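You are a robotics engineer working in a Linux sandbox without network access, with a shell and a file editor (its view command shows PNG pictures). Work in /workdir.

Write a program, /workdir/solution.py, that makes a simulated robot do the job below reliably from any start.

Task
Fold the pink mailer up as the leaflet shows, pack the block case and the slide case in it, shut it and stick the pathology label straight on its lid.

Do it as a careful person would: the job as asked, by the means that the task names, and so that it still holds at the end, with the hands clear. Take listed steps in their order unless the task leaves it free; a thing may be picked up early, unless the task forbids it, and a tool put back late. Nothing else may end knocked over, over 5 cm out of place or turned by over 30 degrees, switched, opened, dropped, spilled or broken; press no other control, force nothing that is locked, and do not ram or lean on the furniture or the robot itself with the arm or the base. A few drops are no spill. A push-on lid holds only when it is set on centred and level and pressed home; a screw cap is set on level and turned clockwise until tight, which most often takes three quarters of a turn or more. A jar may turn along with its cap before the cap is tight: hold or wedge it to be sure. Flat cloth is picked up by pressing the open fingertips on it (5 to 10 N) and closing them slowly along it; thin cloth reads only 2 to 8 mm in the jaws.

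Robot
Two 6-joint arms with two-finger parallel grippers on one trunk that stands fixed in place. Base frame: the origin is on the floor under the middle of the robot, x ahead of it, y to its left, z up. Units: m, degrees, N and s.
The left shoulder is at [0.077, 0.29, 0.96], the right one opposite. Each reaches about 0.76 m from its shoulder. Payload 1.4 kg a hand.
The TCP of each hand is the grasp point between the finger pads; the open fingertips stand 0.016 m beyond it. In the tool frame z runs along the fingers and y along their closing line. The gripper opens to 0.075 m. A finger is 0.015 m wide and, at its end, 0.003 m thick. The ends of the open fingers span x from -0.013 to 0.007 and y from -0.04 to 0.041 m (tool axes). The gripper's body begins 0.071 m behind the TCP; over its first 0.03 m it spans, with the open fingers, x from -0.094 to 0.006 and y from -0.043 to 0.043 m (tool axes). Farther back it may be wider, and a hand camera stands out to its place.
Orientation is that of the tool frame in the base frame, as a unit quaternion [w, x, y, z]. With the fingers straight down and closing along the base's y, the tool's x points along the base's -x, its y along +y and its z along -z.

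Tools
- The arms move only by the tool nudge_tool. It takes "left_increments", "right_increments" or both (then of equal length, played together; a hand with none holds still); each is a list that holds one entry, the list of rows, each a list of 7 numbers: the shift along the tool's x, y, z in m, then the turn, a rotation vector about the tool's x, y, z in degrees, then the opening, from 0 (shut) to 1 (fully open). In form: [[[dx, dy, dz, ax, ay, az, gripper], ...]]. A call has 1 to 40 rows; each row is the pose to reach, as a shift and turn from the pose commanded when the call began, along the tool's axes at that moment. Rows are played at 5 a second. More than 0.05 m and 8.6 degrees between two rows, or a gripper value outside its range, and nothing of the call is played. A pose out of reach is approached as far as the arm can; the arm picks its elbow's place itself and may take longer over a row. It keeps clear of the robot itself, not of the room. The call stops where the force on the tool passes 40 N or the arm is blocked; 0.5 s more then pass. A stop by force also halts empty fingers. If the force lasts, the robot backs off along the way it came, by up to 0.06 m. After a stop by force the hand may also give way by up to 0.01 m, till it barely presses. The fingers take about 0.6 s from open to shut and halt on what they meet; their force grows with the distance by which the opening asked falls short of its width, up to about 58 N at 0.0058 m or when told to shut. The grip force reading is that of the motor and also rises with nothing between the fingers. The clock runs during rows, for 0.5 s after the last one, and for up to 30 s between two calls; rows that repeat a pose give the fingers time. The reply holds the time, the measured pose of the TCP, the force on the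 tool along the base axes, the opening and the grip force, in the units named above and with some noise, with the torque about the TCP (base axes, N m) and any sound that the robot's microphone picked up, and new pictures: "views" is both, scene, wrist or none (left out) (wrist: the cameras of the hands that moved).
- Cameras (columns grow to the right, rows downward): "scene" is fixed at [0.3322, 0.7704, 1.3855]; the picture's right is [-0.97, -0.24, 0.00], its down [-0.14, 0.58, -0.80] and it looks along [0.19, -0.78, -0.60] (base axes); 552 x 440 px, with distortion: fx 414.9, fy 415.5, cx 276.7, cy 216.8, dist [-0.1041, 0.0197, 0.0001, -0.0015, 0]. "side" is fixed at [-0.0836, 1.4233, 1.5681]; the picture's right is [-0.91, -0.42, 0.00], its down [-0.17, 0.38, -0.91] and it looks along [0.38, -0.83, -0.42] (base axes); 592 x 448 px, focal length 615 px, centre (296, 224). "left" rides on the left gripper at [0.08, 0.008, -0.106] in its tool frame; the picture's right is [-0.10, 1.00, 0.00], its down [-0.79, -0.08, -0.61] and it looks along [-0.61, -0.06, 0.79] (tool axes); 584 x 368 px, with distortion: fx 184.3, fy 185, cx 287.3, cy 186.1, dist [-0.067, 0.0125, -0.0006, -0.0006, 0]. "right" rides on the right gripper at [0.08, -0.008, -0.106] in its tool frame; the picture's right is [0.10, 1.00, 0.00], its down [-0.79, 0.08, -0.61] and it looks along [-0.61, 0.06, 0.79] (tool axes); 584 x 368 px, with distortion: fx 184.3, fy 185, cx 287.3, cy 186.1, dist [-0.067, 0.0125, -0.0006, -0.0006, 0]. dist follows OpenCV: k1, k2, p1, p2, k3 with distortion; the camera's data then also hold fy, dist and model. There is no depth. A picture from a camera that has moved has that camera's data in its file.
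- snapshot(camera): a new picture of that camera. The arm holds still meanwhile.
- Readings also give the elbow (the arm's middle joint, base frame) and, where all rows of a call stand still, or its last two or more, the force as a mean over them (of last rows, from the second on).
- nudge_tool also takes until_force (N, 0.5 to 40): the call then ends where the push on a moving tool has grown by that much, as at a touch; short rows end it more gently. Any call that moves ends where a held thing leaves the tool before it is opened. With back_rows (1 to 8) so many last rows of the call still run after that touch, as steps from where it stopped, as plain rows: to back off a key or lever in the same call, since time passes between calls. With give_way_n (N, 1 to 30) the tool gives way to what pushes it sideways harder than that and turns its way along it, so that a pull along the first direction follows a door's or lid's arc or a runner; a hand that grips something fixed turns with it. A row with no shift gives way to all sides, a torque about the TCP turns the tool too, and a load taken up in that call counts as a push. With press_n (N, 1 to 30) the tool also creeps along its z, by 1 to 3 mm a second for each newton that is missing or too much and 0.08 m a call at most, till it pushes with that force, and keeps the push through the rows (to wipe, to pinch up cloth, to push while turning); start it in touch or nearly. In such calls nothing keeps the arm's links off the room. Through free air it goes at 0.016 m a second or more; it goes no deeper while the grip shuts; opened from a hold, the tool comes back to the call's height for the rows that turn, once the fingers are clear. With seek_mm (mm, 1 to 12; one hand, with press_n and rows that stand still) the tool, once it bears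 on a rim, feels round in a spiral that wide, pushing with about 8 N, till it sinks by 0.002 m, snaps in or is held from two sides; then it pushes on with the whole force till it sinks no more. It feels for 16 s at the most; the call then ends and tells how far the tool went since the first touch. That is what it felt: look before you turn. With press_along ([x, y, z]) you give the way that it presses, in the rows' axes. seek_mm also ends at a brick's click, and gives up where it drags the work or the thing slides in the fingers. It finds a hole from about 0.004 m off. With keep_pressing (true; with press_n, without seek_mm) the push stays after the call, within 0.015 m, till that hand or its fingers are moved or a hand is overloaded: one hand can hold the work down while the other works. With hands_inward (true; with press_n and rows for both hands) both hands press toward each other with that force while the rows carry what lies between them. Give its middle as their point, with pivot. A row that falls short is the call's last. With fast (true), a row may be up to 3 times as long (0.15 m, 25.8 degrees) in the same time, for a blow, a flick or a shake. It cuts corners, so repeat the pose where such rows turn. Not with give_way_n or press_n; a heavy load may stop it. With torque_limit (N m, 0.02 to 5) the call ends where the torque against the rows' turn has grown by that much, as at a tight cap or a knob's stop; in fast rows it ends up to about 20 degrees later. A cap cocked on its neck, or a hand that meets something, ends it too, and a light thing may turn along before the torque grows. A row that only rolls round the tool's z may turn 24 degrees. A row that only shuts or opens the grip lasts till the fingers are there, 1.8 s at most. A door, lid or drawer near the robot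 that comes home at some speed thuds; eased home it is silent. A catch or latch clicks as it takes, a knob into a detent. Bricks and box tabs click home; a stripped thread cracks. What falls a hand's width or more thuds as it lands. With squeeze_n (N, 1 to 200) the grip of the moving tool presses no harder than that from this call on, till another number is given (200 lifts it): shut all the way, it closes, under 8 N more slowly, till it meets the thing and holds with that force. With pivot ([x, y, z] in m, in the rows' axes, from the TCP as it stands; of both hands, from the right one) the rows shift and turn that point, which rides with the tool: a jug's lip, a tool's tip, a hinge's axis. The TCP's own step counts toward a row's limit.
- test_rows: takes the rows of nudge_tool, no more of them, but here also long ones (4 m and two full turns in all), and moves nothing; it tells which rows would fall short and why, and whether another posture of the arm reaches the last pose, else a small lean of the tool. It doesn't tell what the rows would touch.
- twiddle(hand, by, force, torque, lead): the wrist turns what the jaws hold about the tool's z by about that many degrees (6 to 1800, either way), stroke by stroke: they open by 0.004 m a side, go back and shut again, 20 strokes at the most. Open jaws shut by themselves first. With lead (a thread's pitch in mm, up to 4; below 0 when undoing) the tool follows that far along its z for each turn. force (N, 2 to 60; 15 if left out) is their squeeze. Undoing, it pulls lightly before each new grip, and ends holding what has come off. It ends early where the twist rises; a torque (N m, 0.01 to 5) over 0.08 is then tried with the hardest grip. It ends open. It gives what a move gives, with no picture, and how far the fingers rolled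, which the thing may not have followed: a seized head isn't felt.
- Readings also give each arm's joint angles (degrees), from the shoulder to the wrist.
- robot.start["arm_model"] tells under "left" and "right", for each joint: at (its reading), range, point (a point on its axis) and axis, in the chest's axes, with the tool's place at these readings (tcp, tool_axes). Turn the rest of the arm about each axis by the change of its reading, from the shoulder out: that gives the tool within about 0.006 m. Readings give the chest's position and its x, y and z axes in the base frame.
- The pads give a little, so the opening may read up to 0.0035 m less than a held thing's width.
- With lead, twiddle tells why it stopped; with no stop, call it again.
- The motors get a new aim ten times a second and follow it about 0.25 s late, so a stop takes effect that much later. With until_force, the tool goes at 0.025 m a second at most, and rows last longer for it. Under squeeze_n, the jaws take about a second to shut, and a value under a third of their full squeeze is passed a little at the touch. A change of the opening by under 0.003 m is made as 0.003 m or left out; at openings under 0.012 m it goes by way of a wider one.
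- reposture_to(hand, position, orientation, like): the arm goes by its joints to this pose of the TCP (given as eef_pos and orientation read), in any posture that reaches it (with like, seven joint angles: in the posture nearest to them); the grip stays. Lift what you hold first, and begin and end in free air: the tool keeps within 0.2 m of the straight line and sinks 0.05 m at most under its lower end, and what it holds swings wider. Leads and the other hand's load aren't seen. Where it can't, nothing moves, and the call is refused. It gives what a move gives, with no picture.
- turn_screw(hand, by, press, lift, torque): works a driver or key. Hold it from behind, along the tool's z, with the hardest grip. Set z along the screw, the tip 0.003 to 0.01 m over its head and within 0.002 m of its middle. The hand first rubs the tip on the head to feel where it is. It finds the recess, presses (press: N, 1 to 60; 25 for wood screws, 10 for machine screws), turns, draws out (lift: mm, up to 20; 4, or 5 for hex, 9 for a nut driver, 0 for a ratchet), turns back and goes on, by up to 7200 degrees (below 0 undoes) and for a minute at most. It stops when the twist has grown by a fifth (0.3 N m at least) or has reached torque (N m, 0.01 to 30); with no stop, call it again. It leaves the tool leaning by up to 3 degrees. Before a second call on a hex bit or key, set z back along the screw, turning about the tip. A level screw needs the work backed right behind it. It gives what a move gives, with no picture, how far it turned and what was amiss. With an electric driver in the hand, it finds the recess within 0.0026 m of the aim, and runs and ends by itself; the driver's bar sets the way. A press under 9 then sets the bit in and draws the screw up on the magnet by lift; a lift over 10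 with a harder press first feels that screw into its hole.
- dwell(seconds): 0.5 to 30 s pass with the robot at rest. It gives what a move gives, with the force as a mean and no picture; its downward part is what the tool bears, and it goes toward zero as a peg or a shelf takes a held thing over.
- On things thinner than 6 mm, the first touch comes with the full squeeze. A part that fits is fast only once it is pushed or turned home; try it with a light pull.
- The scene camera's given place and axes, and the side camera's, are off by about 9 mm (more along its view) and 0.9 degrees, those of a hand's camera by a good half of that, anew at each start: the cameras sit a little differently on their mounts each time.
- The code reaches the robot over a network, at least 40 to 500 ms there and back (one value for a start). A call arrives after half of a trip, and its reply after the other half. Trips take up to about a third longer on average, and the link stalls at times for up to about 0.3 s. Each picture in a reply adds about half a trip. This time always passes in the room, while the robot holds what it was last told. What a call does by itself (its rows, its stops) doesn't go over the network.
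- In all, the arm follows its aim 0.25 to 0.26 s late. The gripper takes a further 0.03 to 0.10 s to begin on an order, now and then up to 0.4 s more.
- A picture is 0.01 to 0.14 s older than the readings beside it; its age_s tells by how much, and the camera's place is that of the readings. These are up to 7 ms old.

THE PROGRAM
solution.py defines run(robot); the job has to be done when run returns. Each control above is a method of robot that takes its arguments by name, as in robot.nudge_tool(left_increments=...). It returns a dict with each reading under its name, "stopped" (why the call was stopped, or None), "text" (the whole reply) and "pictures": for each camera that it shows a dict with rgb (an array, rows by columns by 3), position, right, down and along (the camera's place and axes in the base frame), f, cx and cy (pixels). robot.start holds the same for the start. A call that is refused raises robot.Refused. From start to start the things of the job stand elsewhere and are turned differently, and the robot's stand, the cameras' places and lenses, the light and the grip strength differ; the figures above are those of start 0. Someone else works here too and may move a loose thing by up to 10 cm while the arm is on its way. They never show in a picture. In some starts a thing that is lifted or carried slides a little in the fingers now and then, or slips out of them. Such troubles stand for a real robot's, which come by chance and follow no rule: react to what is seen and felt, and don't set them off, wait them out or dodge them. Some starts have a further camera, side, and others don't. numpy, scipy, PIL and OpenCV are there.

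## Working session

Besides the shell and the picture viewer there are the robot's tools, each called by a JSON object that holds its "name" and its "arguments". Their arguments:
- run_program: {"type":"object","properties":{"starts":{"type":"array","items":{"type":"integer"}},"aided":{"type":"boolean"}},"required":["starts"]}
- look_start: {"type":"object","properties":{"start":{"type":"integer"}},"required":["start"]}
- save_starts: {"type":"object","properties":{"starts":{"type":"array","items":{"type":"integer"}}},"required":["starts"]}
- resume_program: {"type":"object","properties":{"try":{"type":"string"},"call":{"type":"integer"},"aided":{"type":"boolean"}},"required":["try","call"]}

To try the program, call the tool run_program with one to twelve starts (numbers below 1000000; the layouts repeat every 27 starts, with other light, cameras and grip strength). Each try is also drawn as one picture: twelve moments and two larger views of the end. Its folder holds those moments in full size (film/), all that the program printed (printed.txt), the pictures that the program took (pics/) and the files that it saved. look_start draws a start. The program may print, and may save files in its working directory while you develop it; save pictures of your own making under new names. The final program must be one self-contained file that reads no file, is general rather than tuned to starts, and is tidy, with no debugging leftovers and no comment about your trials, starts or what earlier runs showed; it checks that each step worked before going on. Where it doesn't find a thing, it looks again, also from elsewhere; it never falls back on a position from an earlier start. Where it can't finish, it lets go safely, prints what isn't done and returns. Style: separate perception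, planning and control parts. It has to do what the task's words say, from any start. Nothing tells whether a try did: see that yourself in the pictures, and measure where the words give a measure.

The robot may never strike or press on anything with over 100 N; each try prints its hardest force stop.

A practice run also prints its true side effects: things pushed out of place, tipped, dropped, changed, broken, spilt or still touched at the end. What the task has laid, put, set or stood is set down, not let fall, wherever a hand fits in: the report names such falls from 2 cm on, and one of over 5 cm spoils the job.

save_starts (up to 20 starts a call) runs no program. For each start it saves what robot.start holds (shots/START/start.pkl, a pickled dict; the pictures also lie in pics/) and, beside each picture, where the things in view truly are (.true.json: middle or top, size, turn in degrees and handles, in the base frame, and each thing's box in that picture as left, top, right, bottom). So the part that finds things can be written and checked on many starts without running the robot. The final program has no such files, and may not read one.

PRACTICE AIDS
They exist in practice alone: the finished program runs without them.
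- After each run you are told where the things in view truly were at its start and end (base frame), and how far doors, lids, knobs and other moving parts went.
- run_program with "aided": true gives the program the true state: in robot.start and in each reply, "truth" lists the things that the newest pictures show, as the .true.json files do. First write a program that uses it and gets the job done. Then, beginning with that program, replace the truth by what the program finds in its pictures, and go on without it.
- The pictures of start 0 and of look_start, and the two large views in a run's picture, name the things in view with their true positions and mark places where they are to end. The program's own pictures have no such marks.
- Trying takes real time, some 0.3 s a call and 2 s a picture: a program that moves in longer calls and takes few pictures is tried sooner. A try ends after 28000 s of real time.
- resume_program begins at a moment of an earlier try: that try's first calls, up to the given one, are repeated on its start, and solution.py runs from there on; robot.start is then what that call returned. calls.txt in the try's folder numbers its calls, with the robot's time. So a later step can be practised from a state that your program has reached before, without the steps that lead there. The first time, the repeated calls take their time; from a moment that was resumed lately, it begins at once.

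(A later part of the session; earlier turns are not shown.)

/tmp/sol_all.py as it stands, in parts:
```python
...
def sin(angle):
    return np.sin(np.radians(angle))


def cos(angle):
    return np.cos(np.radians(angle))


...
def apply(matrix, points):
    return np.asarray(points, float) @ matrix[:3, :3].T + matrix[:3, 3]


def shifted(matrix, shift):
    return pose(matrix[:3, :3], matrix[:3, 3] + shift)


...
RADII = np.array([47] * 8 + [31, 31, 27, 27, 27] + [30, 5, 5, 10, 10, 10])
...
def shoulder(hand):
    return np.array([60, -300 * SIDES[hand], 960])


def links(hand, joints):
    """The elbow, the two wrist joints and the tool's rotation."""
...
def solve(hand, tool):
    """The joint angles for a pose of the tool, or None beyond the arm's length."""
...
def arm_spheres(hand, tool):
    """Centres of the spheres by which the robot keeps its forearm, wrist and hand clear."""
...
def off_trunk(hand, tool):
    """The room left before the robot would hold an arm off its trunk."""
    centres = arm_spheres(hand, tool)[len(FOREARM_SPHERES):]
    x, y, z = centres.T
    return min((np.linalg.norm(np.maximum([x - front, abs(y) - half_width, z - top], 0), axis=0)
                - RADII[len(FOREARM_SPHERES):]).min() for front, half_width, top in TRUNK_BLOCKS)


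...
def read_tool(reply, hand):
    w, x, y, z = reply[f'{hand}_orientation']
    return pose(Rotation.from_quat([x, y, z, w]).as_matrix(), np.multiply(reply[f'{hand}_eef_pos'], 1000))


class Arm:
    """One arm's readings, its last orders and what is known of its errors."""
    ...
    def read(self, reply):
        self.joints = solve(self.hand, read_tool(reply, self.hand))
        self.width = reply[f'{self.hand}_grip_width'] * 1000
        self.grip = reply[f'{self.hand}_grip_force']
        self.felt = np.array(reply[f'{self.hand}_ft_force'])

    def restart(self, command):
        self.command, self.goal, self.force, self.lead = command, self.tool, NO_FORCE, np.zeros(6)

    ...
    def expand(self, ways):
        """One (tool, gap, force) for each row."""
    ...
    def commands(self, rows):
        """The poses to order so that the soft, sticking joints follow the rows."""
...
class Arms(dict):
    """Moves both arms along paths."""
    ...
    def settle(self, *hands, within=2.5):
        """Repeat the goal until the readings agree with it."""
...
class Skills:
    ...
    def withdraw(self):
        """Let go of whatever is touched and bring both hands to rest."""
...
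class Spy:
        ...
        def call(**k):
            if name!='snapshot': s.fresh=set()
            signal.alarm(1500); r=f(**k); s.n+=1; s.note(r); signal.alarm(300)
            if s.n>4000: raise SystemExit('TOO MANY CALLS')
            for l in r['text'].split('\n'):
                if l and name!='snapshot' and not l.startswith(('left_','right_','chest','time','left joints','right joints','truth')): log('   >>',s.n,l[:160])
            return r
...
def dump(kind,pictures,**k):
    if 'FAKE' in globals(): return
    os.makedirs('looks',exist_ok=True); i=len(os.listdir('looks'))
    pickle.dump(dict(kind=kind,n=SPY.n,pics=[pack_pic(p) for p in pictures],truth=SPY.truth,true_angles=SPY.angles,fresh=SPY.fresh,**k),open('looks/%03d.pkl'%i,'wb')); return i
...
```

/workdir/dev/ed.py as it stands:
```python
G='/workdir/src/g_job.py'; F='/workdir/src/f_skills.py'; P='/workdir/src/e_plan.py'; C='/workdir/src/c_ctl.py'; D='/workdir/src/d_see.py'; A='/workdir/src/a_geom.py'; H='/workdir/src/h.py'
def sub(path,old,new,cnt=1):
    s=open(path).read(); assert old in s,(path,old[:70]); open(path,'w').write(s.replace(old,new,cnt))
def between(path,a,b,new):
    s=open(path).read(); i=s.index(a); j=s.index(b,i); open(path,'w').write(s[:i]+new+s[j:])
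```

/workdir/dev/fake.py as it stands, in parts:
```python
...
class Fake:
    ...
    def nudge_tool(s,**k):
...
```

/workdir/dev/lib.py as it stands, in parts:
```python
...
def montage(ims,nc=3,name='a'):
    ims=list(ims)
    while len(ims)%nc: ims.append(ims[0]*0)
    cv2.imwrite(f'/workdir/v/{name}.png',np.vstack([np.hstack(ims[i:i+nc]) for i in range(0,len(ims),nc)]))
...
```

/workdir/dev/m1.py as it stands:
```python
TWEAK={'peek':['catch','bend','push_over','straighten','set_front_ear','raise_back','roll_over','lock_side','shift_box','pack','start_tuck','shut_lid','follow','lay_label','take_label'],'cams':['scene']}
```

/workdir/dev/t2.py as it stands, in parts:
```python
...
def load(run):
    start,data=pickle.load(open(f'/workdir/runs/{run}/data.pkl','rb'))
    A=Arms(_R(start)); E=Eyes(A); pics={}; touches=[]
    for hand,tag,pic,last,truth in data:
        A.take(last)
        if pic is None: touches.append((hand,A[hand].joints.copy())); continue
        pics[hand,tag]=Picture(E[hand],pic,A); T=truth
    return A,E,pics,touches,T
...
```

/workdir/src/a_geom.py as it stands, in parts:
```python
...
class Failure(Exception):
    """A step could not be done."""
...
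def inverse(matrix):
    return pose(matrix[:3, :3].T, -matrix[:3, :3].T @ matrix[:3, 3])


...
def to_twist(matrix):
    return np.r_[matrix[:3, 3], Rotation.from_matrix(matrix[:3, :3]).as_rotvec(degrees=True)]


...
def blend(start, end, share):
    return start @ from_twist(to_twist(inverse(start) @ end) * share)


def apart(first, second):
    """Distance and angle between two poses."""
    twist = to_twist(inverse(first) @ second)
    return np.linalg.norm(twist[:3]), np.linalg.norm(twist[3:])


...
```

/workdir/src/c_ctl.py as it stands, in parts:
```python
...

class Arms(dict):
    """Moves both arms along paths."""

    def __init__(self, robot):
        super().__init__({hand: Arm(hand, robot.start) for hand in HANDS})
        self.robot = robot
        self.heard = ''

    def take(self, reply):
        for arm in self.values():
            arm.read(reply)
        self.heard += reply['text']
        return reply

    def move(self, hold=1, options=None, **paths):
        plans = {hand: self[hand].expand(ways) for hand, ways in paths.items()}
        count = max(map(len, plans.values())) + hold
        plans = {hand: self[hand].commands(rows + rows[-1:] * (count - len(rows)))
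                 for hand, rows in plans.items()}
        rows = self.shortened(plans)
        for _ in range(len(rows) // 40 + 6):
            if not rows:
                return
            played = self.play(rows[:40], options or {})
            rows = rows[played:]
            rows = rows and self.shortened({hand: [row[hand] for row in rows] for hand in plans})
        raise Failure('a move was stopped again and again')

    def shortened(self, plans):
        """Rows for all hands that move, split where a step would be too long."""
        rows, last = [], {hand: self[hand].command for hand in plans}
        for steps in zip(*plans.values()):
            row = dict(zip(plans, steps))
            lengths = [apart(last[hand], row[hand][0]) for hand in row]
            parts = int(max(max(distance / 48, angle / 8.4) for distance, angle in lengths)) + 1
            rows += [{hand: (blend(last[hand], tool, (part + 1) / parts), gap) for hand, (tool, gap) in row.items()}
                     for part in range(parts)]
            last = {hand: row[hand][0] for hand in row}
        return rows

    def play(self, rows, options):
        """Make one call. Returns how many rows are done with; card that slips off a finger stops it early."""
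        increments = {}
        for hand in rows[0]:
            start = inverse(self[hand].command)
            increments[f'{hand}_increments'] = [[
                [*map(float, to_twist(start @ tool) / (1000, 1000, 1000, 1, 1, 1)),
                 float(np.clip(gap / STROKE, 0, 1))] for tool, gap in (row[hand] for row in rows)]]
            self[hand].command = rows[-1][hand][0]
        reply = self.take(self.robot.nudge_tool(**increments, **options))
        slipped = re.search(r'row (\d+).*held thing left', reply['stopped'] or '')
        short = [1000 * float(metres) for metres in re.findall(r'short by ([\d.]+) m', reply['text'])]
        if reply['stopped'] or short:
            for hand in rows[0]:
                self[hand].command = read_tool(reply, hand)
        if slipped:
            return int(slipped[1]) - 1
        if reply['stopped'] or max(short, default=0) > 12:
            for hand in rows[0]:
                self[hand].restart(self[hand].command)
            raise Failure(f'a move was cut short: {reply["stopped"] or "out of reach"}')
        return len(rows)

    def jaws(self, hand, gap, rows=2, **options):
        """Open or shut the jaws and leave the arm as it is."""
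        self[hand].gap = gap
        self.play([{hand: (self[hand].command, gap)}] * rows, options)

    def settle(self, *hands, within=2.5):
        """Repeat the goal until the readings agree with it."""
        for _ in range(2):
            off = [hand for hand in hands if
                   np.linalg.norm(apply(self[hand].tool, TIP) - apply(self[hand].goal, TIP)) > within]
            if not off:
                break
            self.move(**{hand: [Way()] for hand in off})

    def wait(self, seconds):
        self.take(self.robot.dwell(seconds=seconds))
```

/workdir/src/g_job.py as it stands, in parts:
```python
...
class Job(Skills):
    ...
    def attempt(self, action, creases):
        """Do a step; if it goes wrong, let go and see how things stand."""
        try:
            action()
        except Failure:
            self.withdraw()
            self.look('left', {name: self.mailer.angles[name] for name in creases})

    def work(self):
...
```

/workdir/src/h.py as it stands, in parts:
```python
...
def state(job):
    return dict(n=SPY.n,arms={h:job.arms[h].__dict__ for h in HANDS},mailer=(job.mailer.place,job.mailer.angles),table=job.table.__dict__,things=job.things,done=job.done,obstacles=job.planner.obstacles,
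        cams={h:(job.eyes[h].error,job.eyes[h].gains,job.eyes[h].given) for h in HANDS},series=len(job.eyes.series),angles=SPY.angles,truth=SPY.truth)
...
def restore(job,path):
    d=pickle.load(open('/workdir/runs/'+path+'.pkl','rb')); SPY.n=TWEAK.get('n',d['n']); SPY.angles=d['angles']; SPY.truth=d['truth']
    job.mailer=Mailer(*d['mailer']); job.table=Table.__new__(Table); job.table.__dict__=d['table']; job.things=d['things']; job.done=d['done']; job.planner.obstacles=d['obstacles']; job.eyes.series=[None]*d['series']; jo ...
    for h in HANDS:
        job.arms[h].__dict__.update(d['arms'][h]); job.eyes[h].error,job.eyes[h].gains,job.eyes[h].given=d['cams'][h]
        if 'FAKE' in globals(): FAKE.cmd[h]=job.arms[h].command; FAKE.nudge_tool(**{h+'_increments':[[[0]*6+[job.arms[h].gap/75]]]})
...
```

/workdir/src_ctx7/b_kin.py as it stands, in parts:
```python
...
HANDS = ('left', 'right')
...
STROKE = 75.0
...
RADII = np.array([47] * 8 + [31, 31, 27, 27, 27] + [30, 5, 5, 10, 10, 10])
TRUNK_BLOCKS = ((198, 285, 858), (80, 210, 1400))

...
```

{"name": "run_program", "arguments": {"starts": [20], "aided": true}}

```text
start 20: the program ran to its end; ended at 314 s after 901 calls; force stops 0; side effects: none; picture: runs/061_start20/film.png
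truly, at the start (base frame, m): pink mailer middle [0.389, 0.033, 0.741], turned -87.0 degrees; block case middle [0.563, -0.236, 0.758], turned -87.0 degrees; pink mailer inside top [0.393, 0.034, 0.743], turned -87.0 degrees; slide case middle [0.491, -0.24, 0.757], turned -87.0 degrees; pathology label middle [0.664, -0.231, 0.823], turned -87.0 degrees; pink mailer front wall middle [0.306, 0.029, 0.741], turned to 0.0 degrees (shut 90.0, open 0.0); pink mailer left front ear middle [0.303, 0.132, 0.741], turned to -0.0 degrees (shut 90.0, open 0.0); pink mailer right front ear middle [0.312, -0.073, 0.741], turned to -0.0 degrees (shut 90.0, open 0.0); pink mailer left outer wall middle [0.384, 0.148, 0.741], turned to -0.0 degrees (shut 90.0, open 0.0); pink mailer right outer wall middle [0.395, -0.081, 0.741], turned to -0.0 degrees (shut 90.0, open 0.0); pink mailer right inner wall middle [0.398, -0.15, 0.741], turned to -0.0 degrees (shut 90.0, open 0.0); pink mailer left wall top middle [0.382, 0.183, 0.741], turned to -0.0 degrees (shut 90.0, open 0.0); pink mailer right wall top middle [0.396, -0.116, 0.741], turned to -0.0 degrees (shut 90.0, open 0.0); pink mailer back wall middle [0.472, 0.037, 0.741], turned to -0.0 degrees (shut 90.0, open 0.0); pink mailer left inner wall middle [0.38, 0.217, 0.741], turned to -0.0 degrees (shut 90.0, open 0.0); pink mailer left back ear middle [0.466, 0.14, 0.741], turned to 0.0 degrees (shut 90.0, open 0.0)
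truly, at the end (base frame, m): pink mailer middle [0.389, 0.033, 0.741], turned -87.0 degrees; block case middle [0.563, -0.236, 0.758], turned -87.0 degrees; pink mailer inside top [0.393, 0.034, 0.743], turned -87.0 degrees; slide case middle [0.491, -0.24, 0.757], turned -87.0 degrees; pathology label middle [0.664, -0.231, 0.823], turned -87.0 degrees; pink mailer left inner wall middle [0.38, 0.217, 0.741], turned to -0.0 degrees (shut 90.0, open 0.0); pink mailer left wall top middle [0.382, 0.183, 0.741], turned to -0.0 degrees (shut 90.0, open 0.0); pink mailer left outer wall middle [0.384, 0.148, 0.741], turned to -0.0 degrees (shut 90.0, open 0.0); pink mailer left back ear middle [0.466, 0.14, 0.741], turned to 0.0 degrees (shut 90.0, open 0.0); pink mailer left front ear middle [0.303, 0.132, 0.741], turned to -0.0 degrees (shut 90.0, open 0.0); pink mailer left lid wing middle [0.549, 0.136, 0.741], turned to 0.0 degrees (shut 90.0, open 0.0); pink mailer back wall middle [0.472, 0.037, 0.741], turned to -0.0 degrees (shut 90.0, open 0.0); pink mailer front wall middle [0.306, 0.029, 0.741], turned to 0.0 degrees (shut 90.0, open 0.0); pink mailer lid middle [0.553, 0.041, 0.741], turned to -0.0 degrees (shut 90.0, open 0.0); pink mailer tuck flap middle [0.631, 0.045, 0.741], turned to -0.0 degrees (shut 90.0, open 0.0); pink mailer right back ear middle [0.475, -0.065, 0.741], turned to 0.0 degrees (shut 90.0, open 0.0)
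truly, parts that move: pink mailer front wall turns from 90 (shut) to 0 (open) degrees: 0 at the start, 0 to 0 on the way, 0 at the end; pink mailer left front ear turns from 90 (shut) to 0 (open) degrees: -0 at the start, -0 to -0 on the way, -0 at the end; pink mailer right front ear turns from 90 (shut) to 0 (open) degrees: -0 at the start, -0 to -0 on the way, -0 at the end; pink mailer left outer wall turns from 90 (shut) to 0 (open) degrees: -0 at the start, -0 to -0 on the way, -0 at the end; pink mailer right outer wall turns from 90 (shut) to 0 (open) degrees: -0 at the start, -0 to -0 on the way, -0 at the end; pink mailer right inner wall turns from 90 (shut) to 0 (open) degrees: -0 at the start, -0 to -0 on the way, -0 at the end; pink mailer left wall top turns from 90 (shut) to 0 (open) degrees: -0 at the start, -0 to -0 on the way, -0 at the end; pink mailer right wall top turns from 90 (shut) to 0 (open) degrees: -0 at the start, -0 to -0 on the way, -0 at the end
40 left hand would fall short: row 27, 28, 29, 30, 31, 32, 33, 34, 35, 36, 37, 38, 39, 40 (row 27: the arm would meet the robot's body; short by 0.005 m and 0.0 degrees; no clear posture reaches the last pose from here; it does with the tool turned by [-17.0, 9.0, -23.0] degrees about the base axes)
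40 left hand would fall short: row 28, 29, 30, 31, 32, 33, 34, 35, 36, 37, 38, 39, 40 (row 28: the arm would meet the robot's body; short by 0.005 m and 0.0 degrees; no clear posture reaches the last pose from here; it does with the tool turned by [-3.0, 11.0, -9.0] degrees about the base axes)
31 left hand would fall short: row 23, 24, 25, 26, 27, 28, 29, 30, 31 (row 23: the arm would meet the robot's body; short by 0.004 m and 0.0 degrees; no clear posture reaches the last pose from here; it does with the tool turned by [-4.0, 9.0, -11.0] degrees about the base axes)
```

```bash
cd /workdir; cat > dev/trunk.py <<'EOF'
exec(open('/workdir/dev/lib.py').read())
import re
D=pickle.load(open('/workdir/runs/061_start20/data.pkl','rb')); B=[];OK=[]
from collections import Counter
cn=Counter()
for S,t in D:
    m=re.search(r'\(row (\d+): ([^;]*); short by ([\d.]+)',t)
    if not m: OK.append(S[-1]); cn['ok']+=1; continue
    cn[m[2]]+=1
    if 'body' in m[2]:
        i=int(m[1])-1
        if i==0: cn['first']+=1; continue
        B.append(shifted(S[i],1000*float(m[3])*X))
print(cn); B=np.array(B)
v=np.array([off_trunk('left',t) for t in B]); print(np.percentile(v,[0,1,5,25,50,75,95,99,100])); print('ok',np.percentile([off_trunk('left',t) for t in OK],[0,1,5,25,50]))
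Q=np.array([solve('left',t) for t in B]); pickle.dump((B,np.array(OK)),open('/workdir/dev/trunk.pkl','wb'))
for i in np.argsort(-v)[:25]:
    c=arm_spheres('left',B[i]); print('%.0f'%v[i],B[i][:3,3].round(),Q[i].round(),'minx',c[8:,0].argmin(),c[8:][c[8:,0].argmin()].round())
EOF
python3 dev/trunk.py
```

```text
Counter({"the arm would meet the robot's body": 609, 'ok': 291, 'first': 21})
[-31.  -27.  -10.   -5.   -5.   12.9  42.9  53.6  54.6]
ok [-31.  -30.8 -23.1  -7.4   1.1]
55 [211. 310. 756.] [-50.  48. 136.  36.  59.  37.] minx 4 [180. 442. 864.]
55 [185. 314. 924.] [-27. -50. 147.  65.  88.  56.] minx 4 [ 104.  322. 1083.]
54 [171. 346. 838.] [-29. -10. 149.  52.  99.  67.] minx 4 [ 173.  363. 1017.]
54 [321. 374. 771.] [-26.  13. 167. -44.  73.  -0.] minx 6 [178. 344. 802.]
54 [222. 369. 830.] [-62. -12. 163.  18.  54.  21.] minx 4 [112. 397. 960.]
54 [298. 404. 764.] [-44.  28. 172. -67.  59.  10.] minx 4 [159. 397. 866.]
53 [204. 265. 943.] [-33. -30. 144.  64.  52.  11.] minx 6 [  99.  271. 1048.]
53 [293. 359. 758.] [-49.  37. 142.   2.  40.  20.] minx 6 [186. 353. 862.]
52 [190. 322. 826.] [ -42.    3.  148.   57.   52. -114.] minx 6 [138. 458. 855.]
52 [190. 232. 885.] [-16.  17. 135.  66.  46. -30.] minx 7 [137. 323. 965.]
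51 [203. 377. 762.] [-44.  20. 145.  23.  78.  11.] minx 6 [150. 341. 897.]
50 [223. 259. 871.] [-22.   9. 137.  54.  49. -15.] minx 6 [144. 331. 974.]
50 [258. 384. 858.] [-55. -23. 165.   6.  47.  -0.] minx 6 [120. 337. 891.]
50 [287. 324. 751.] [-46.  49. 135.  14.  33.  16.] minx 6 [187. 353. 857.]
50 [169. 269. 864.] [  8. -39. 156.  55.  72. -56.] minx 6 [122. 379. 954.]
49 [260. 301. 823.] [-36.  -8. 164.  17.  32. -91.] minx 4 [144. 362. 951.]
49 [193. 326. 776.] [-38.  26. 142.  35.  73.  17.] minx 7 [163. 313. 904.]
49 [299. 286. 759.] [-26.  32. 139.  10.  41. -18.] minx 6 [182. 352. 823.]
49 [169. 320. 778.] [-30.  25. 143.  38.  75.  -8.] minx 7 [122. 337. 901.]
48 [202. 375. 797.] [ -37.    4.  148.   43.   67. -108.] minx 6 [165. 498. 871.]
48 [195. 347. 814.] [-15.   6. 143.  41.  97.  11.] minx 7 [144. 305. 928.]
47 [173. 289. 859.] [ -1. -10. 145.  56.  76. -38.] minx 7 [124. 361. 958.]
47 [173. 371. 858.] [ -5.  -9. 147.  53. 100. -49.] minx 7 [137. 411. 979.]
46 [206. 346. 762.] [-41.  20. 148.  21.  68.  -2.] minx 6 [126. 341. 888.]
45 [289. 266. 781.] [-34.  35. 162. -29.  38.  72.] minx 4 [166. 372. 850.]
```

```bash
cd /workdir; cat > dev/trunk2.py <<'EOF'
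exec(open('/workdir/dev/lib.py').read())
from scipy.optimize import least_squares
B,OK=pickle.load(open('/workdir/dev/trunk.pkl','rb'))
def feats(T):
    C=np.array([arm_spheres('left',t) for t in T]); Q=np.array([solve('left',t) for t in T]); return C,Q
CB,QB=feats(B); CO,QO=feats(OK)
v=np.array([off_trunk('left',t) for t in B])
import matplotlib; matplotlib.use('Agg'); import matplotlib.pyplot as plt
f,a=plt.subplots(2,3,figsize=(15,9)); a=a.ravel()
for ax,(x,y,xo,yo,l) in zip(a,[(QB[:,2],QB[:,3],QO[:,2],QO[:,3],'q3 q4'),(QB[:,2],QB[:,1],QO[:,2],QO[:,1],'q3 q2'),(CB[:,7,0],CB[:,7,2],CO[:,7,0],CO[:,7,2],'wrist x z'),(CB[:,7,0],CB[:,7,1],CO[:,7,0],CO[:,7,1],'wrist x y'),(CB[:,14,0],CB[:,14,2],CO[:,14,0],CO[:,14,2],'cam x z'),(CB[:,14,0],CB[:,14,1],CO[:,14,0],CO[:,14,1],'cam x y')]):
    ax.scatter(xo,yo,c='gray',s=6,marker='x'); s=ax.scatter(x,y,c=v,s=12,cmap='jet',vmin=-30,vmax=50); ax.set_title(l)
f.colorbar(s); f.tight_layout(); f.savefig('/workdir/v/a.png',dpi=80)
EOF
python3 dev/trunk2.py
```

```text
Traceback (most recent call last):
  File "/workdir/dev/trunk2.py", line 8, in <module>
    import matplotlib; matplotlib.use('Agg'); import matplotlib.pyplot as plt
    ^^^^^^^^^^^^^^^^^
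ModuleNotFoundError: No module named 'matplotlib'
```

View /workdir/v/a.png

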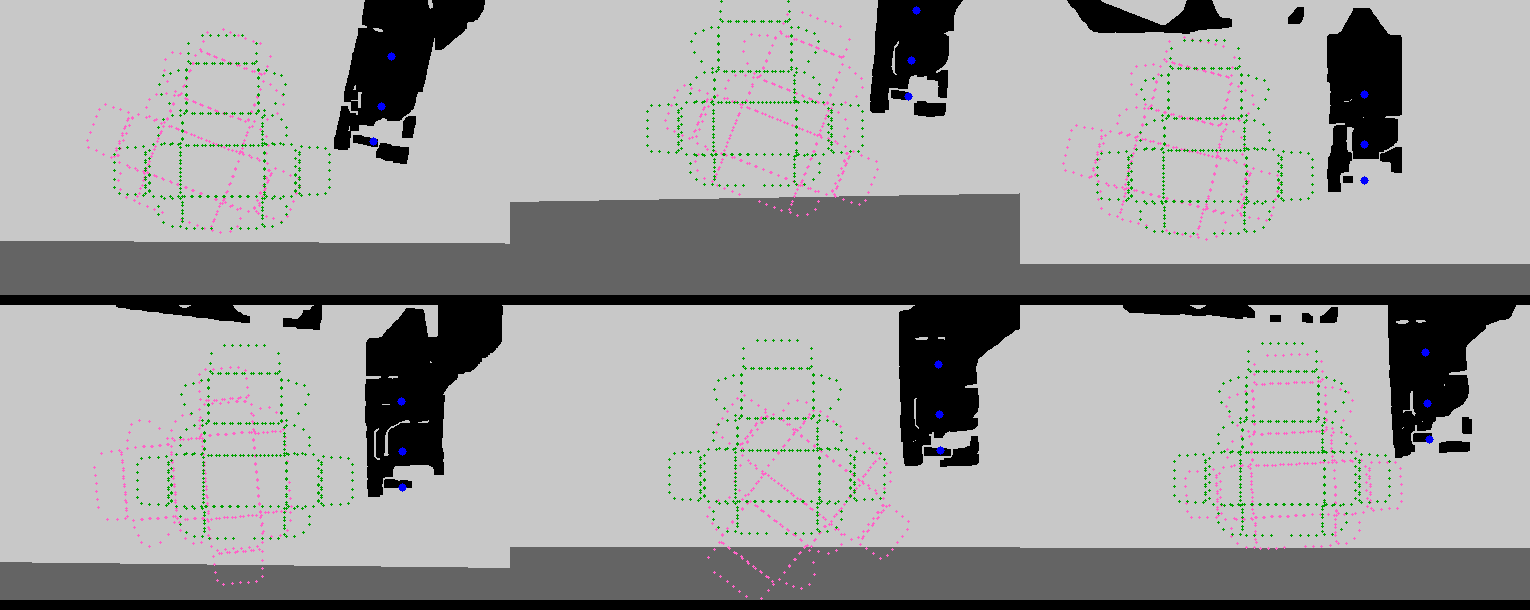

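```bash
cd /workdir; cat >> dev/lib.py <<'EOF'
def scatter(x,y,v,lo,hi,xo=(),yo=(),title='',W=480,H=400):
    im=np.full((H,W,3),255,np.uint8); x0,x1,y0,y1=min(x),max(x),min(y),max(y); f=lambda a,b:(int(30+(a-x0)/(x1-x0)*(W-40)),int(H-20-(b-y0)/(y1-y0)*(H-40)))
    for a,b in zip(xo,yo): cv2.circle(im,f(a,b),1,(150,150,150),-1)
    col=cv2.applyColorMap(np.uint8(np.clip((np.asarray(v)-lo)/(hi-lo),0,1)*255)[:,None],cv2.COLORMAP_JET)[:,0]
    for a,b,c in zip(x,y,col): cv2.circle(im,f(a,b),3,tuple(map(int,c)),-1)
    cv2.putText(im,'%s x %.0f..%.0f y %.0f..%.0f'%(title,x0,x1,y0,y1),(5,14),0,.5,(0,0,0)); return im
EOF
python3 - <<'EOF'
s=open('/workdir/dev/trunk2.py').read(); i=s.index('import matplotlib')
s=s[:i]+'''montage([scatter(x,y,v,-30,50,xo,yo,l) for x,y,xo,yo,l in [(QB[:,2],QB[:,3],QO[:,2],QO[:,3],'q3 q4'),(QB[:,2],QB[:,1],QO[:,2],QO[:,1],'q3 q2'),(CB[:,7,0],CB[:,7,2],CO[:,7,0],CO[:,7,2],'wrist x z'),(CB[:,7,0],CB[:,7,1],CO[:,7,0],CO[:,7,1],'wrist x y'),(CB[:,14,0],CB[:,14,2],CO[:,14,0],CO[:,14,2],'cam x z'),(CB[:,14,0],CB[:,14,1],CO[:,14,0],CO[:,14,1],'cam x y')]])
'''
open('/workdir/dev/trunk2.py','w').write(s)
EOF
python3 dev/trunk2.py
```

```text
(no output)
```

View /workdir/v/a.png

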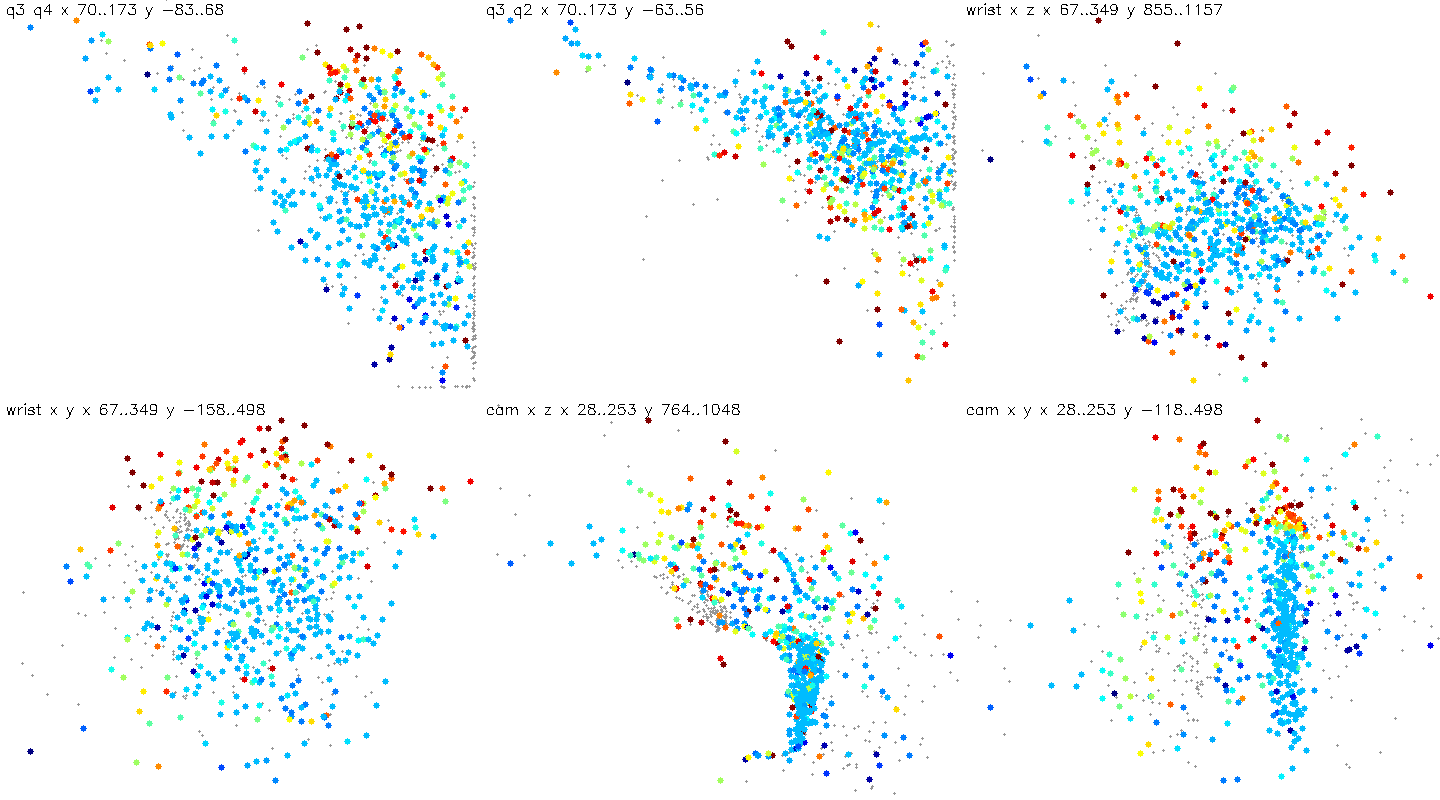

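```bash
cd /workdir; cat > dev/trunk3.py <<'EOF'
exec(open('/workdir/dev/lib.py').read())
from scipy.optimize import least_squares
B,OK=pickle.load(open('/workdir/dev/trunk.pkl','rb'))
def feats(T):
    return np.array([arm_spheres('left',t)[7:] for t in T]),np.array([links('left',solve('left',t))[0] for t in T]),np.array([solve('left',t) for t in T])
FB,FO=feats(B),feats(OK)
def parts(p,F):
    C,E,Q=F; x,y,z=C.transpose(2,0,1); r=p[:12]; o=[]
    for f,w,t in p[12:21].reshape(3,3): o.append(np.linalg.norm(np.maximum([x-f,abs(y)-w,z-t],0),axis=0)-r)
    return np.array(o)
def model(p,F): return parts(p,F).min((0,2))
best=None; rng=np.random.default_rng(0)
for k in range(12):
    p0=np.r_[RADII[7:13],30,20,20,15,15,15,170,320,850,80,210,1400,100,330,950]+rng.normal(0,1,21)*np.r_[[4]*12,[20]*9]*(k>0)
    s=least_squares(lambda p:np.r_[model(p,FB),np.minimum(model(p,FO),0),.02*(p-p0)],p0,loss='soft_l1',f_scale=2)
    if best is None or s.cost<best.cost: best=s
p=best.x; print(best.cost,p.round()); v=model(p,FB); print(np.percentile(v,[0,1,5,25,50,75,95,99,100]),np.percentile(model(p,FO),[0,1,5,25]))
P=parts(p,FB); from collections import Counter
print(Counter(np.unravel_index(P[:,i].argmin(),(3,12)) for i in range(len(B))).most_common().__repr__().replace('np.int64',''))
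for i in np.argsort(-v)[:20]: print('%.0f'%v[i],B[i][:3,3].round(),FB[2][i].round(),FB[0][i][7].round(),FB[0][i][0].round())
EOF
python3 dev/trunk3.py
```

```text
3.575065632115302 [   0.   -2.   -0.    0.  -11.    0.    0.    0.    0.   -0.    0.    0.  226.  388.  920.  138.  262. 1402.   71.  327.  935.]
[-0.  -0.  -0.  -0.  -0.  -0.  -0.  -0.   0.1] [-0. -0. -0. -0.]
[(((0), (11)), 289), (((0), (7)), 237), (((0), (0)), 18), (((0), (6)), 15), (((0), (3)), 8), (((0), (10)), 7), (((1), (7)), 6), (((1), (0)), 3), (((1), (5)), 1), (((1), (3)), 1), (((0), (8)), 1), (((0), (5)), 1), (((1), (8)), 1)]
0 [260. 301. 823.] [-36.  -8. 164.  17.  32. -91.] [173. 422. 821.] [ 176.  385. 1007.]
0 [185. 314. 924.] [-27. -50. 147.  65.  88.  56.] [ 138.  221. 1031.] [ 136.  338. 1157.]
0 [190. 232. 885.] [-16.  17. 135.  66.  46. -30.] [141. 339. 977.] [ 323.  374. 1012.]
0 [204. 265. 943.] [-33. -30. 144.  64.  52.  11.] [  99.  271. 1048.] [ 187.  384. 1138.]
-0 [259. 251. 867.] [-26.  -8. 155.  22.  38.   2.] [131. 295. 929.] [ 218.  379. 1032.]
-0 [291. 306. 773.] [-11.   2. 172. -30.  66. -46.] [175. 390. 814.] [173. 322. 969.]
-0 [191. 260. 869.] [ 46. -34. 156.  46. 107. -23.] [116. 328. 979.] [ 148.  210. 1092.]
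-0 [247. 111. 808.] [ 28.  -0. 161. -18.  59. -12.] [176. 239. 839.] [202. 223. 995.]
-0 [323. 132. 792.] [ 45.  13. 149. -15. 121.  32.] [178. 134. 825.] [214. 147. 988.]
-0 [295. 158. 775.] [ 14.  14. 164. -32.  76.  67.] [184. 141. 874.] [208. 262. 956.]
-0 [260. -32. 785.] [ 61.  26. 124.   2.  97.   7.] [175.  69. 853.] [ 214.   20. 1002.]
-0 [321. -13. 805.] [ 47.  29. 152. -58.  98.  83.] [182.  -7. 857.] [199. 149. 927.]
-0 [260. 200. 783.] [ -4.  25. 141.  18.  46.  -3.] [179. 284. 875.] [313. 317. 959.]
-0 [290.  -0. 834.] [ 53.  10. 144. -16. 105.  63.] [150.  16. 884.] [ 201.  112. 1013.]
-0 [254. 199. 814.] [  2. -11. 168.  -7.  48. -37.] [173. 323. 832.] [ 188.  295. 1002.]
-0 [239.  74. 763.] [ 50.  21. 134.  25. 101. 113.] [185. -15. 870.] [239.  85. 993.]
-0 [300.   4. 767.] [ 50.  26. 134.  -5. 103.  89.] [188. -31. 859.] [241.  82. 974.]
-0 [292.   3. 755.] [ 34.  42. 145. -53.  60.  63.] [183.  76. 827.] [248. 174. 889.]
-0 [321.  96. 794.] [ 40.  23. 166. -68. 102.  31.] [176. 130. 792.] [168. 209. 934.]
-0 [289. 233. 777.] [ 22.   1. 163.  -9. 111.  70.] [187. 148. 845.] [202. 244. 989.]
```

```bash
cd /workdir; python3 - <<'EOF'
s=open('/workdir/dev/trunk3.py').read()
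s=s.replace("o.append(np.linalg.norm(np.maximum([x-f,abs(y)-w,z-t],0),axis=0)-r)","d=np.array([x-f,abs(y)-w,z-t]); o.append(np.linalg.norm(np.maximum(d,0),axis=0)+np.minimum(d.max(0),0)-r)").replace('range(12)','range(25)').replace('[:20]','[:14]')
open('/workdir/dev/trunk3.py','w').write(s)
EOF
python3 dev/trunk3.py
```

```text
5479.008284064078 [ -41.  -64.  -22.  -37.  -50.  -69.  -41.  -57.  -63.  -43.  -28.  -48.  236.  478.  928.   31.  238. 1378.  172.  493.  983.]
[-43.3 -19.5 -10.7  -3.3   0.5   4.8  12.8  27.2  57.9] [-29.8 -11.9  -7.1   2.1]
[(((0), (7)), 283), (((0), (10)), 144), (((0), (11)), 69), (((0), (8)), 34), (((0), (6)), 12), (((2), (7)), 12), (((0), (5)), 8), (((2), (10)), 6), (((2), (8)), 6), (((0), (0)), 6), (((0), (4)), 3), (((0), (3)), 2), (((2), (11)), 2), (((0), (9)), 1)]
58 [204. 265. 943.] [-33. -30. 144.  64.  52.  11.] [  99.  271. 1048.] [ 187.  384. 1138.]
35 [190. 232. 885.] [-16.  17. 135.  66.  46. -30.] [141. 339. 977.] [ 323.  374. 1012.]
33 [223. 259. 871.] [-22.   9. 137.  54.  49. -15.] [144. 331. 974.] [ 298.  399. 1035.]
30 [220. 194. 862.] [  1.  -3. 145.  38.  54.   8.] [140. 259. 970.] [ 277.  295. 1054.]
29 [185. 314. 924.] [-27. -50. 147.  65.  88.  56.] [ 138.  221. 1031.] [ 136.  338. 1157.]
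28 [183. 195. 856.] [ 17.  -0. 140.  48.  69.   7.] [132. 248. 986.] [ 283.  231. 1063.]
27 [216. 253. 844.] [-19.  12. 141.  46.  54.  -2.] [148. 309. 964.] [ 294.  382. 1014.]
27 [196. 168. 871.] [  1.  12. 141.  46.  38.  -4.] [144. 271. 966.] [ 306.  296. 1010.]
26 [170.  97. 874.] [ 59.  12. 118.  59.  97.  42.] [ 89.  97. 999.] [ 221.   30. 1098.]
26 [171. 125. 870.] [ 48.  -3. 134.  52.  92.  70.] [ 95.  88. 992.] [ 223.  119. 1101.]
26 [210. 326. 835.] [  0.   3. 140.  45. 101.   5.] [147. 296. 966.] [ 299.  298. 1050.]
24 [172.   0. 863.] [ 57.  11. 123.  30.  65.  -5.] [163. 125. 945.] [ 222.   45. 1081.]
24 [191. 260. 869.] [ 46. -34. 156.  46. 107. -23.] [116. 328. 979.] [ 148.  210. 1092.]
23 [238. 245. 842.] [ 34.  -6. 145.  35. 109.   2.] [137. 261. 950.] [ 234.  183. 1064.]
```

```bash
cd /workdir; cat > dev/trunk4.py <<'EOF'
exec(open('/workdir/dev/lib.py').read())
from scipy.optimize import least_squares
from collections import Counter
B,OK=pickle.load(open('/workdir/dev/trunk.pkl','rb'))
def feats(T):
    return np.array(T),np.array([arm_spheres('left',t)[7:13] for t in T]),np.array([links('left',solve('left',t))[0] for t in T]),np.array([solve('left',t) for t in T])
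FB,FO=feats(B),feats(OK)
H0=np.array([(68,-14,-128),(94,-14,-128),(68,24,-128),(94,24,-128),(68,-14,-92),(94,-14,-92),(68,24,-92),(94,24,-92),(-95,44,-60),(-95,-44,-60),(8,44,-60),(8,-44,-60),(-95,44,-100),(-95,-44,-100),(8,44,-100),(8,-44,-100),(0,0,16),(30,0,-125)],float)
def parts(p,F):
    T,C,E,Q=F; C=np.concatenate([C,np.einsum('nij,kj->nki',T[:,:3,:3],H0)+T[:,None,:3,3]],1); r=np.r_[p[:6],[p[6]]*8,[p[7]]*8,p[8],p[6]]
    x,y,z=C.transpose(2,0,1); o=[]
    for f,w,t in p[9:18].reshape(3,3): d=np.array([x-f,abs(y)-w,z-t]); o.append(np.linalg.norm(np.maximum(d,0),axis=0)+np.minimum(d.max(0),0)-r)
    S=shoulder('left')+np.c_[20*np.cos(np.radians(Q[:,0])),-20*np.sin(np.radians(Q[:,0])),0*Q[:,0]]; u=E-S; t=np.clip(np.einsum('nki,ni->nk',C-S[:,None],u)/(u*u).sum(1)[:,None],0,1)
    d=np.linalg.norm(C-S[:,None]-t[...,None]*u[:,None],axis=2)-r-p[18]; d[:,0]=999; o.append(d)
    o.append(np.linalg.norm(C-np.array([p[19],300,p[20]]),axis=2)-r-p[21])
    return np.array(o)
def model(p,F): return parts(p,F).min((0,2))
best=None; rng=np.random.default_rng(0)
for k in range(14):
    p0=np.r_[RADII[7:13],5,5,5,170,330,850,80,210,1400,100,330,900,50,60,960,60]+rng.normal(0,1,22)*np.r_[[4]*9,[18]*13]*(k>0)
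    s=least_squares(lambda p:np.r_[model(p,FB),np.minimum(model(p,FO),0),.1*(p-p0)],p0,loss='soft_l1',f_scale=2,max_nfev=60)
    if best is None or s.cost<best.cost: best=s
p=best.x; print(best.cost,p.round()); v=model(p,FB); print(np.percentile(v,[0,1,5,25,50,75,95,99,100]),np.percentile(model(p,FO),[0,1,5,25]))
P=parts(p,FB)
print(Counter(np.unravel_index(P[:,i].argmin(),P[:,i].shape) for i in range(len(B))).most_common().__repr__().replace('np.int64','').replace('(','').replace(')',''))
for i in np.argsort(-v)[:10]: print('%.0f'%v[i],B[i][:3,3].round(),FB[3][i].round(),apply(B[i],(80,8,-106)).round(),FB[1][i][0].round())
c=np.array([apply(t,(80,8,-106)) for t in B]); co=np.array([apply(t,(80,8,-106)) for t in OK])
montage([scatter(c[:,0],c[:,2],v,-15,15,co[:,0],co[:,2],'cam xz'),scatter(c[:,0],c[:,1],v,-15,15,co[:,0],co[:,1],'cam xy'),scatter(c[:,1],c[:,2],c[:,0],80,220,title='cam yz, x')])
EOF
time python3 dev/trunk4.py
```

```text
3774.386549390637 [  29.   33.   31.   28.   24.   -5.   -5.   -8.    4.  168.  425.  857.   11.  176. 1398.   96.  304.  906.   54.   39.  949.   82.]
[-44.6 -20.2  -8.3  -2.5   0.4   3.3  10.3  14.4  19.5] [-28.1  -9.3  -5.7   2.3]
[0, 7, 121, 0, 9, 111, 0, 22, 60, 0, 11, 51, 0, 17, 47, 0, 16, 33, 0, 13, 29, 0, 20, 15, 3, 9, 12, 0, 14, 11, 4, 9, 8, 0, 21, 8, 0, 18, 8, 0, 15, 8, 0, 4, 7, 3, 5, 6, 3, 7, 6, 2, 13, 5, 0, 5, 4, 2, 11, 4, 4, 7, 4, 0, 0, 4, 0, 10, 4, 0, 19, 3, 0, 12, 3, 4, 6, 2, 3, 6, 2, 2, 21, 2, 3, 21, 2, 3, 16, 1, 4, 21, 1, 3, 4, 1, 0, 6, 1, 3, 18, 1, 0, 8, 1, 3, 11, 1, 3, 13, 1]
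20 [186.  90. 838.] [ 71.  -4. 145.  20. 104. -16.] [154. 193. 917.] [ 130.   99. 1058.]
18 [187. -30. 839.] [ 80.  40.  88.  59. 116.   8.] [126.  28. 942.] [ 135. -126. 1048.]
17 [193.  96. 820.] [ 57.  -4. 149.  13.  89.  -4.] [144. 200. 888.] [ 169.  130. 1045.]
16 [308. 121. 804.] [ 42.  10. 140.   5. 107.  27.] [189. 148. 857.] [ 246.  135. 1022.]
15 [182. -43. 844.] [ 77.  20. 114.  28. 107.   8.] [125.  54. 914.] [ 137.  -33. 1069.]
15 [186. -13. 814.] [ 68.  23. 116.  30.  86. -14.] [183.  88. 900.] [ 190.  -16. 1046.]
14 [198. 344. 814.] [-33. -24. 164.  27.  87.  42.] [148. 261. 904.] [ 167.  369. 1041.]
14 [313. 158. 800.] [ 34.   7. 144.   4. 106.  33.] [191. 161. 853.] [ 251.  171. 1019.]
13 [241. -14. 801.] [ 73.  31. 113.  24. 115. -19.] [201.  72. 894.] [ 163.  -44. 1010.]
13 [265. 335. 776.] [-42.  11. 172. -26.  62.  63.] [207. 267. 875.] [145. 377. 954.]
real	0m55.706s
user	1m42.073s
sys	0m0.154s
```

View /workdir/v/a.png

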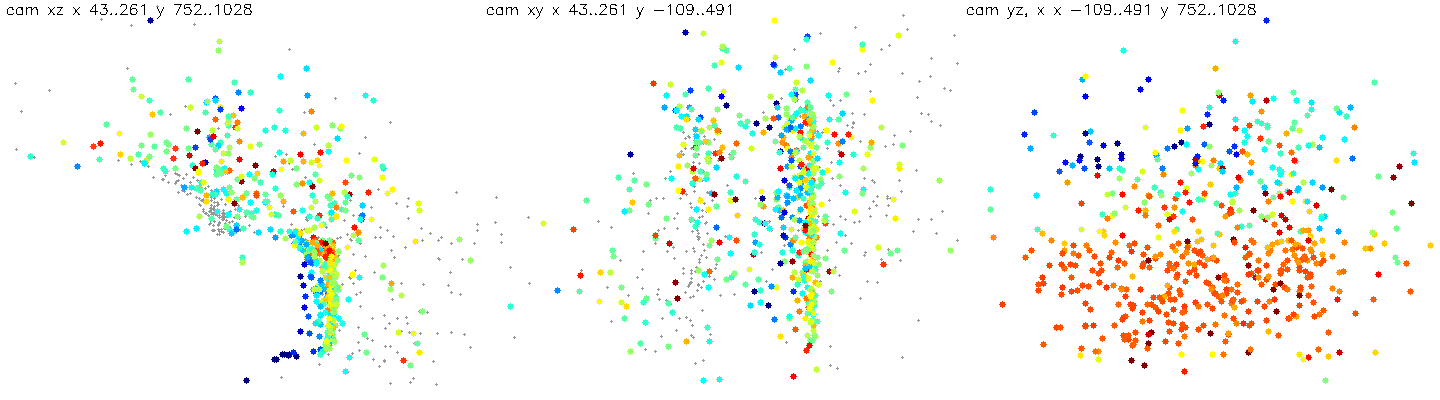

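```bash
cd /workdir; cat > dev/trunk5.py <<'EOF'
exec(open('/workdir/dev/lib.py').read())
from scipy.optimize import least_squares
B,OK=pickle.load(open('/workdir/dev/trunk.pkl','rb'))
CB,CO=(np.array([arm_spheres('left',t)[7:] for t in T]) for T in (B,OK)); r=RADII[7:]
def model(p,C):
    x,y,z=C.transpose(2,0,1); o=[]
    for f,w,t in p.reshape(-1,3): d=np.array([x-f,abs(y)-w,z-t]); o.append(np.linalg.norm(np.maximum(d,0),axis=0)+np.minimum(d.max(0),0)-r)
    return np.array(o).min((0,2))
rng=np.random.default_rng(0); best=None
for k in range(30):
    p0=np.array([185,430,858,60,210,1400,110,400,1000.])+rng.normal(0,15,9)
    def res(p): v=model(p,CB); return np.r_[np.where(v>0,4*v,v),np.minimum(model(p,CO),0),.05*(p-p0)]
    s=least_squares(res,p0,loss='soft_l1',f_scale=6)
    if best is None or s.cost<best.cost: best=s
for p in (best.x.round(),np.array([198,285,858,80,210,1400.])):
  for sel in (B[:,0,3]>0,B[:,0,3]>250): print(p,sel.sum(),np.percentile(model(p,CB[sel]),[0,5,25,50,75,90,95,99,100]))
EOF
time python3 dev/trunk5.py
```

```text
[ 182.  406.  865.  238.  -21. 1370.  119.  406.  961.] 588 [-51.1 -29.1 -11.4  -6.5  -0.7   6.1   9.6  19.6  56.7]
[ 182.  406.  865.  238.  -21. 1370.  119.  406.  961.] 256 [-48.6 -32.  -11.1  -7.1  -3.8  -0.3   0.8   3.7   6.8]
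[ 198.  285.  858.   80.  210. 1400.] 588 [-60.2 -28.3 -19.5  -7.5  12.1  33.4  42.9  53.6  54.6]
[ 198.  285.  858.   80.  210. 1400.] 256 [-54.5 -28.1 -22.5 -14.5  -2.3  26.3  38.1  51.5  54.4]
real	0m13.185s
user	0m13.193s
sys	0m0.082s
```

```bash
cd /workdir; cat > /tmp/e.py <<'EOF'
exec(open('/workdir/dev/ed.py').read())
sub('/workdir/src/b_kin.py',"TRUNK_BLOCKS = ((198, 285, 858), (80, 210, 1400))","TRUNK_BLOCKS = ((184, 406, 865), (119, 406, 961), (80, 210, 1400))")
between(C,"class Arms(dict):","    def settle(",'''class Arms(dict):
    """Moves both arms along paths."""

    def __init__(self, robot):
        super().__init__({hand: Arm(hand, robot.start) for hand in HANDS})
        self.robot = robot
        self.heard = ''
        self.adrift = False

    def take(self, reply):
        for arm in self.values():
            arm.read(reply)
        self.heard += reply['text']
        return reply

    def move(self, hold=1, options=None, **paths):
        plans = {hand: self[hand].expand(ways) for hand, ways in paths.items()}
        count = max(map(len, plans.values())) + hold
        plans = {hand: self[hand].commands(rows + rows[-1:] * (count - len(rows)))
                 for hand, rows in plans.items()}
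        self.send([dict(zip(plans, row)) for row in zip(*plans.values())], options or {})

    def jaws(self, hand, gap, rows=2, **options):
        """Open or shut the jaws and leave the arm as it is."""
        self[hand].gap = gap
        self.send([{hand: (self[hand].command, gap)}] * rows, options)

    def send(self, rows, options):
        """Play rows to their end. A stop makes both arms go slack, so an idle one is then ordered anew."""
        idle = {hand: (arm.command, arm.gap) for hand, arm in self.items() if hand not in rows[0]}
        for _ in range(len(rows) // 30 + 8):
            rows = self.shortened(rows)
            played, stopped = self.play(rows[:40], options)
            rows = [{**idle, **row} if stopped else row for row in rows[played:]]
            if not rows:
                return
        self.give_up('it was stopped again and again')

    def shortened(self, rows):
        """The rows, split where a step would be too long."""
        parted, last = [], {hand: self[hand].command for hand in rows[0]}
        for row in rows:
            lengths = [apart(last[hand], row[hand][0]) for hand in row]
            parts = int(max(max(distance / 48, angle / 8.4) for distance, angle in lengths)) + 1
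            parted += [{hand: (blend(last[hand], tool, (part + 1) / parts), gap) for hand, (tool, gap) in row.items()}
                       for part in range(parts)]
            last = {hand: row[hand][0] for hand in row}
        return parted

    def nudge(self, rows, options):
        increments = {f'{hand}_increments': [[
            [*map(float, to_twist(inverse(self[hand].command) @ tool) / (1000, 1000, 1000, 1, 1, 1)),
             float(np.clip(gap / STROKE, 0, 1))] for tool, gap in (row[hand] for row in rows)]] for hand in rows[0]}
        reply = self.take(self.robot.nudge_tool(**increments, **options))
        for hand, arm in self.items():
            if reply['stopped']:
                arm.command, self.adrift = read_tool(reply, hand), False
            elif hand in rows[0]:
                arm.command = rows[-1][hand][0]
        return reply

    def play(self, rows, options):
        """Make one call. Returns how many rows are done with, and whether it was stopped.

        Card that slips off a finger stops a call, and a row that falls short ends it."""
        before = {hand: (self[hand].command, None) for hand in rows[0]}
        reply = self.nudge(rows, options)
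        if reply['stopped']:
            slipped = re.search(r'row (\\d+).*held thing left', reply['stopped'])
            return (int(slipped[1]) - 1, True) if slipped else self.give_up(reply['stopped'])
        misses = re.findall(r'(left|right) hand out of reach.*?row (\\d+).*?short by ([\\d.]+) m', reply['text'])
        if not misses:
            return len(rows), False
        last, lacks = int(misses[0][1]), {hand: 1000 * float(metres) for hand, _, metres in misses}
        for hand, (tool, _) in rows[last - 1].items():
            start = [before, *rows][last - 1][hand][0]
            self[hand].command = blend(tool, start, min(1, lacks.get(hand, 0) / (apart(tool, start)[0] + 1e-3)))
        self.adrift = True
        return (last, False) if max(lacks.values()) <= 12 else self.give_up('out of reach')

    def give_up(self, reason):
        for arm in self.values():
            arm.restart(arm.command)
        raise Failure(f'a move was cut short: {reason}')

    def realign(self, hand):
        """After a row fell short, the pose that the robot holds is known only roughly. Any stop sets it
        to the measured one, and the joints' friction is enough for a stop when a free hand turns round."""
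        if self.adrift:
            orders = {name: (arm.command, arm.gap) for name, arm in self.items()}
            tool, gap = orders[hand]
            for rise in (14, 0, 14, 0):
                if self.adrift:
                    self.nudge([{hand: (shifted(tool, rise * Z), gap)}] * 2, {'until_force': 0.5})
            self.send([orders], {})

''')
sub(G,'''        try:
            action()
        except Failure:
            self.withdraw()
''','''        try:
            self.arms.realign('left')
            action()
        except Failure:
            self.withdraw()
''')
sub(H,"job.survey=lambda:None","job.survey=lambda:None; job.arms.adrift=TWEAK.get('adrift',d.get('adrift',False))")
sub(H,"return dict(n=SPY.n,arms=","return dict(n=SPY.n,adrift=job.arms.adrift,arms=")
EOF
python3 /tmp/e.py; cat dev/m1.py; grep -n "def blend" -A6 src/a_geom.py
```

```text
TWEAK={'peek':['catch','bend','push_over','straighten','set_front_ear','raise_back','roll_over','lock_side','shift_box','pack','start_tuck','shut_lid','follow','lay_label','take_label'],'cams':['scene']}
79:def blend(start, end, share):
80-    return start @ from_twist(to_twist(inverse(start) @ end) * share)
81-
82-
83-def apart(first, second):
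84-    """Distance and angle between two poses."""
85-    twist = to_twist(inverse(first) @ second)
```

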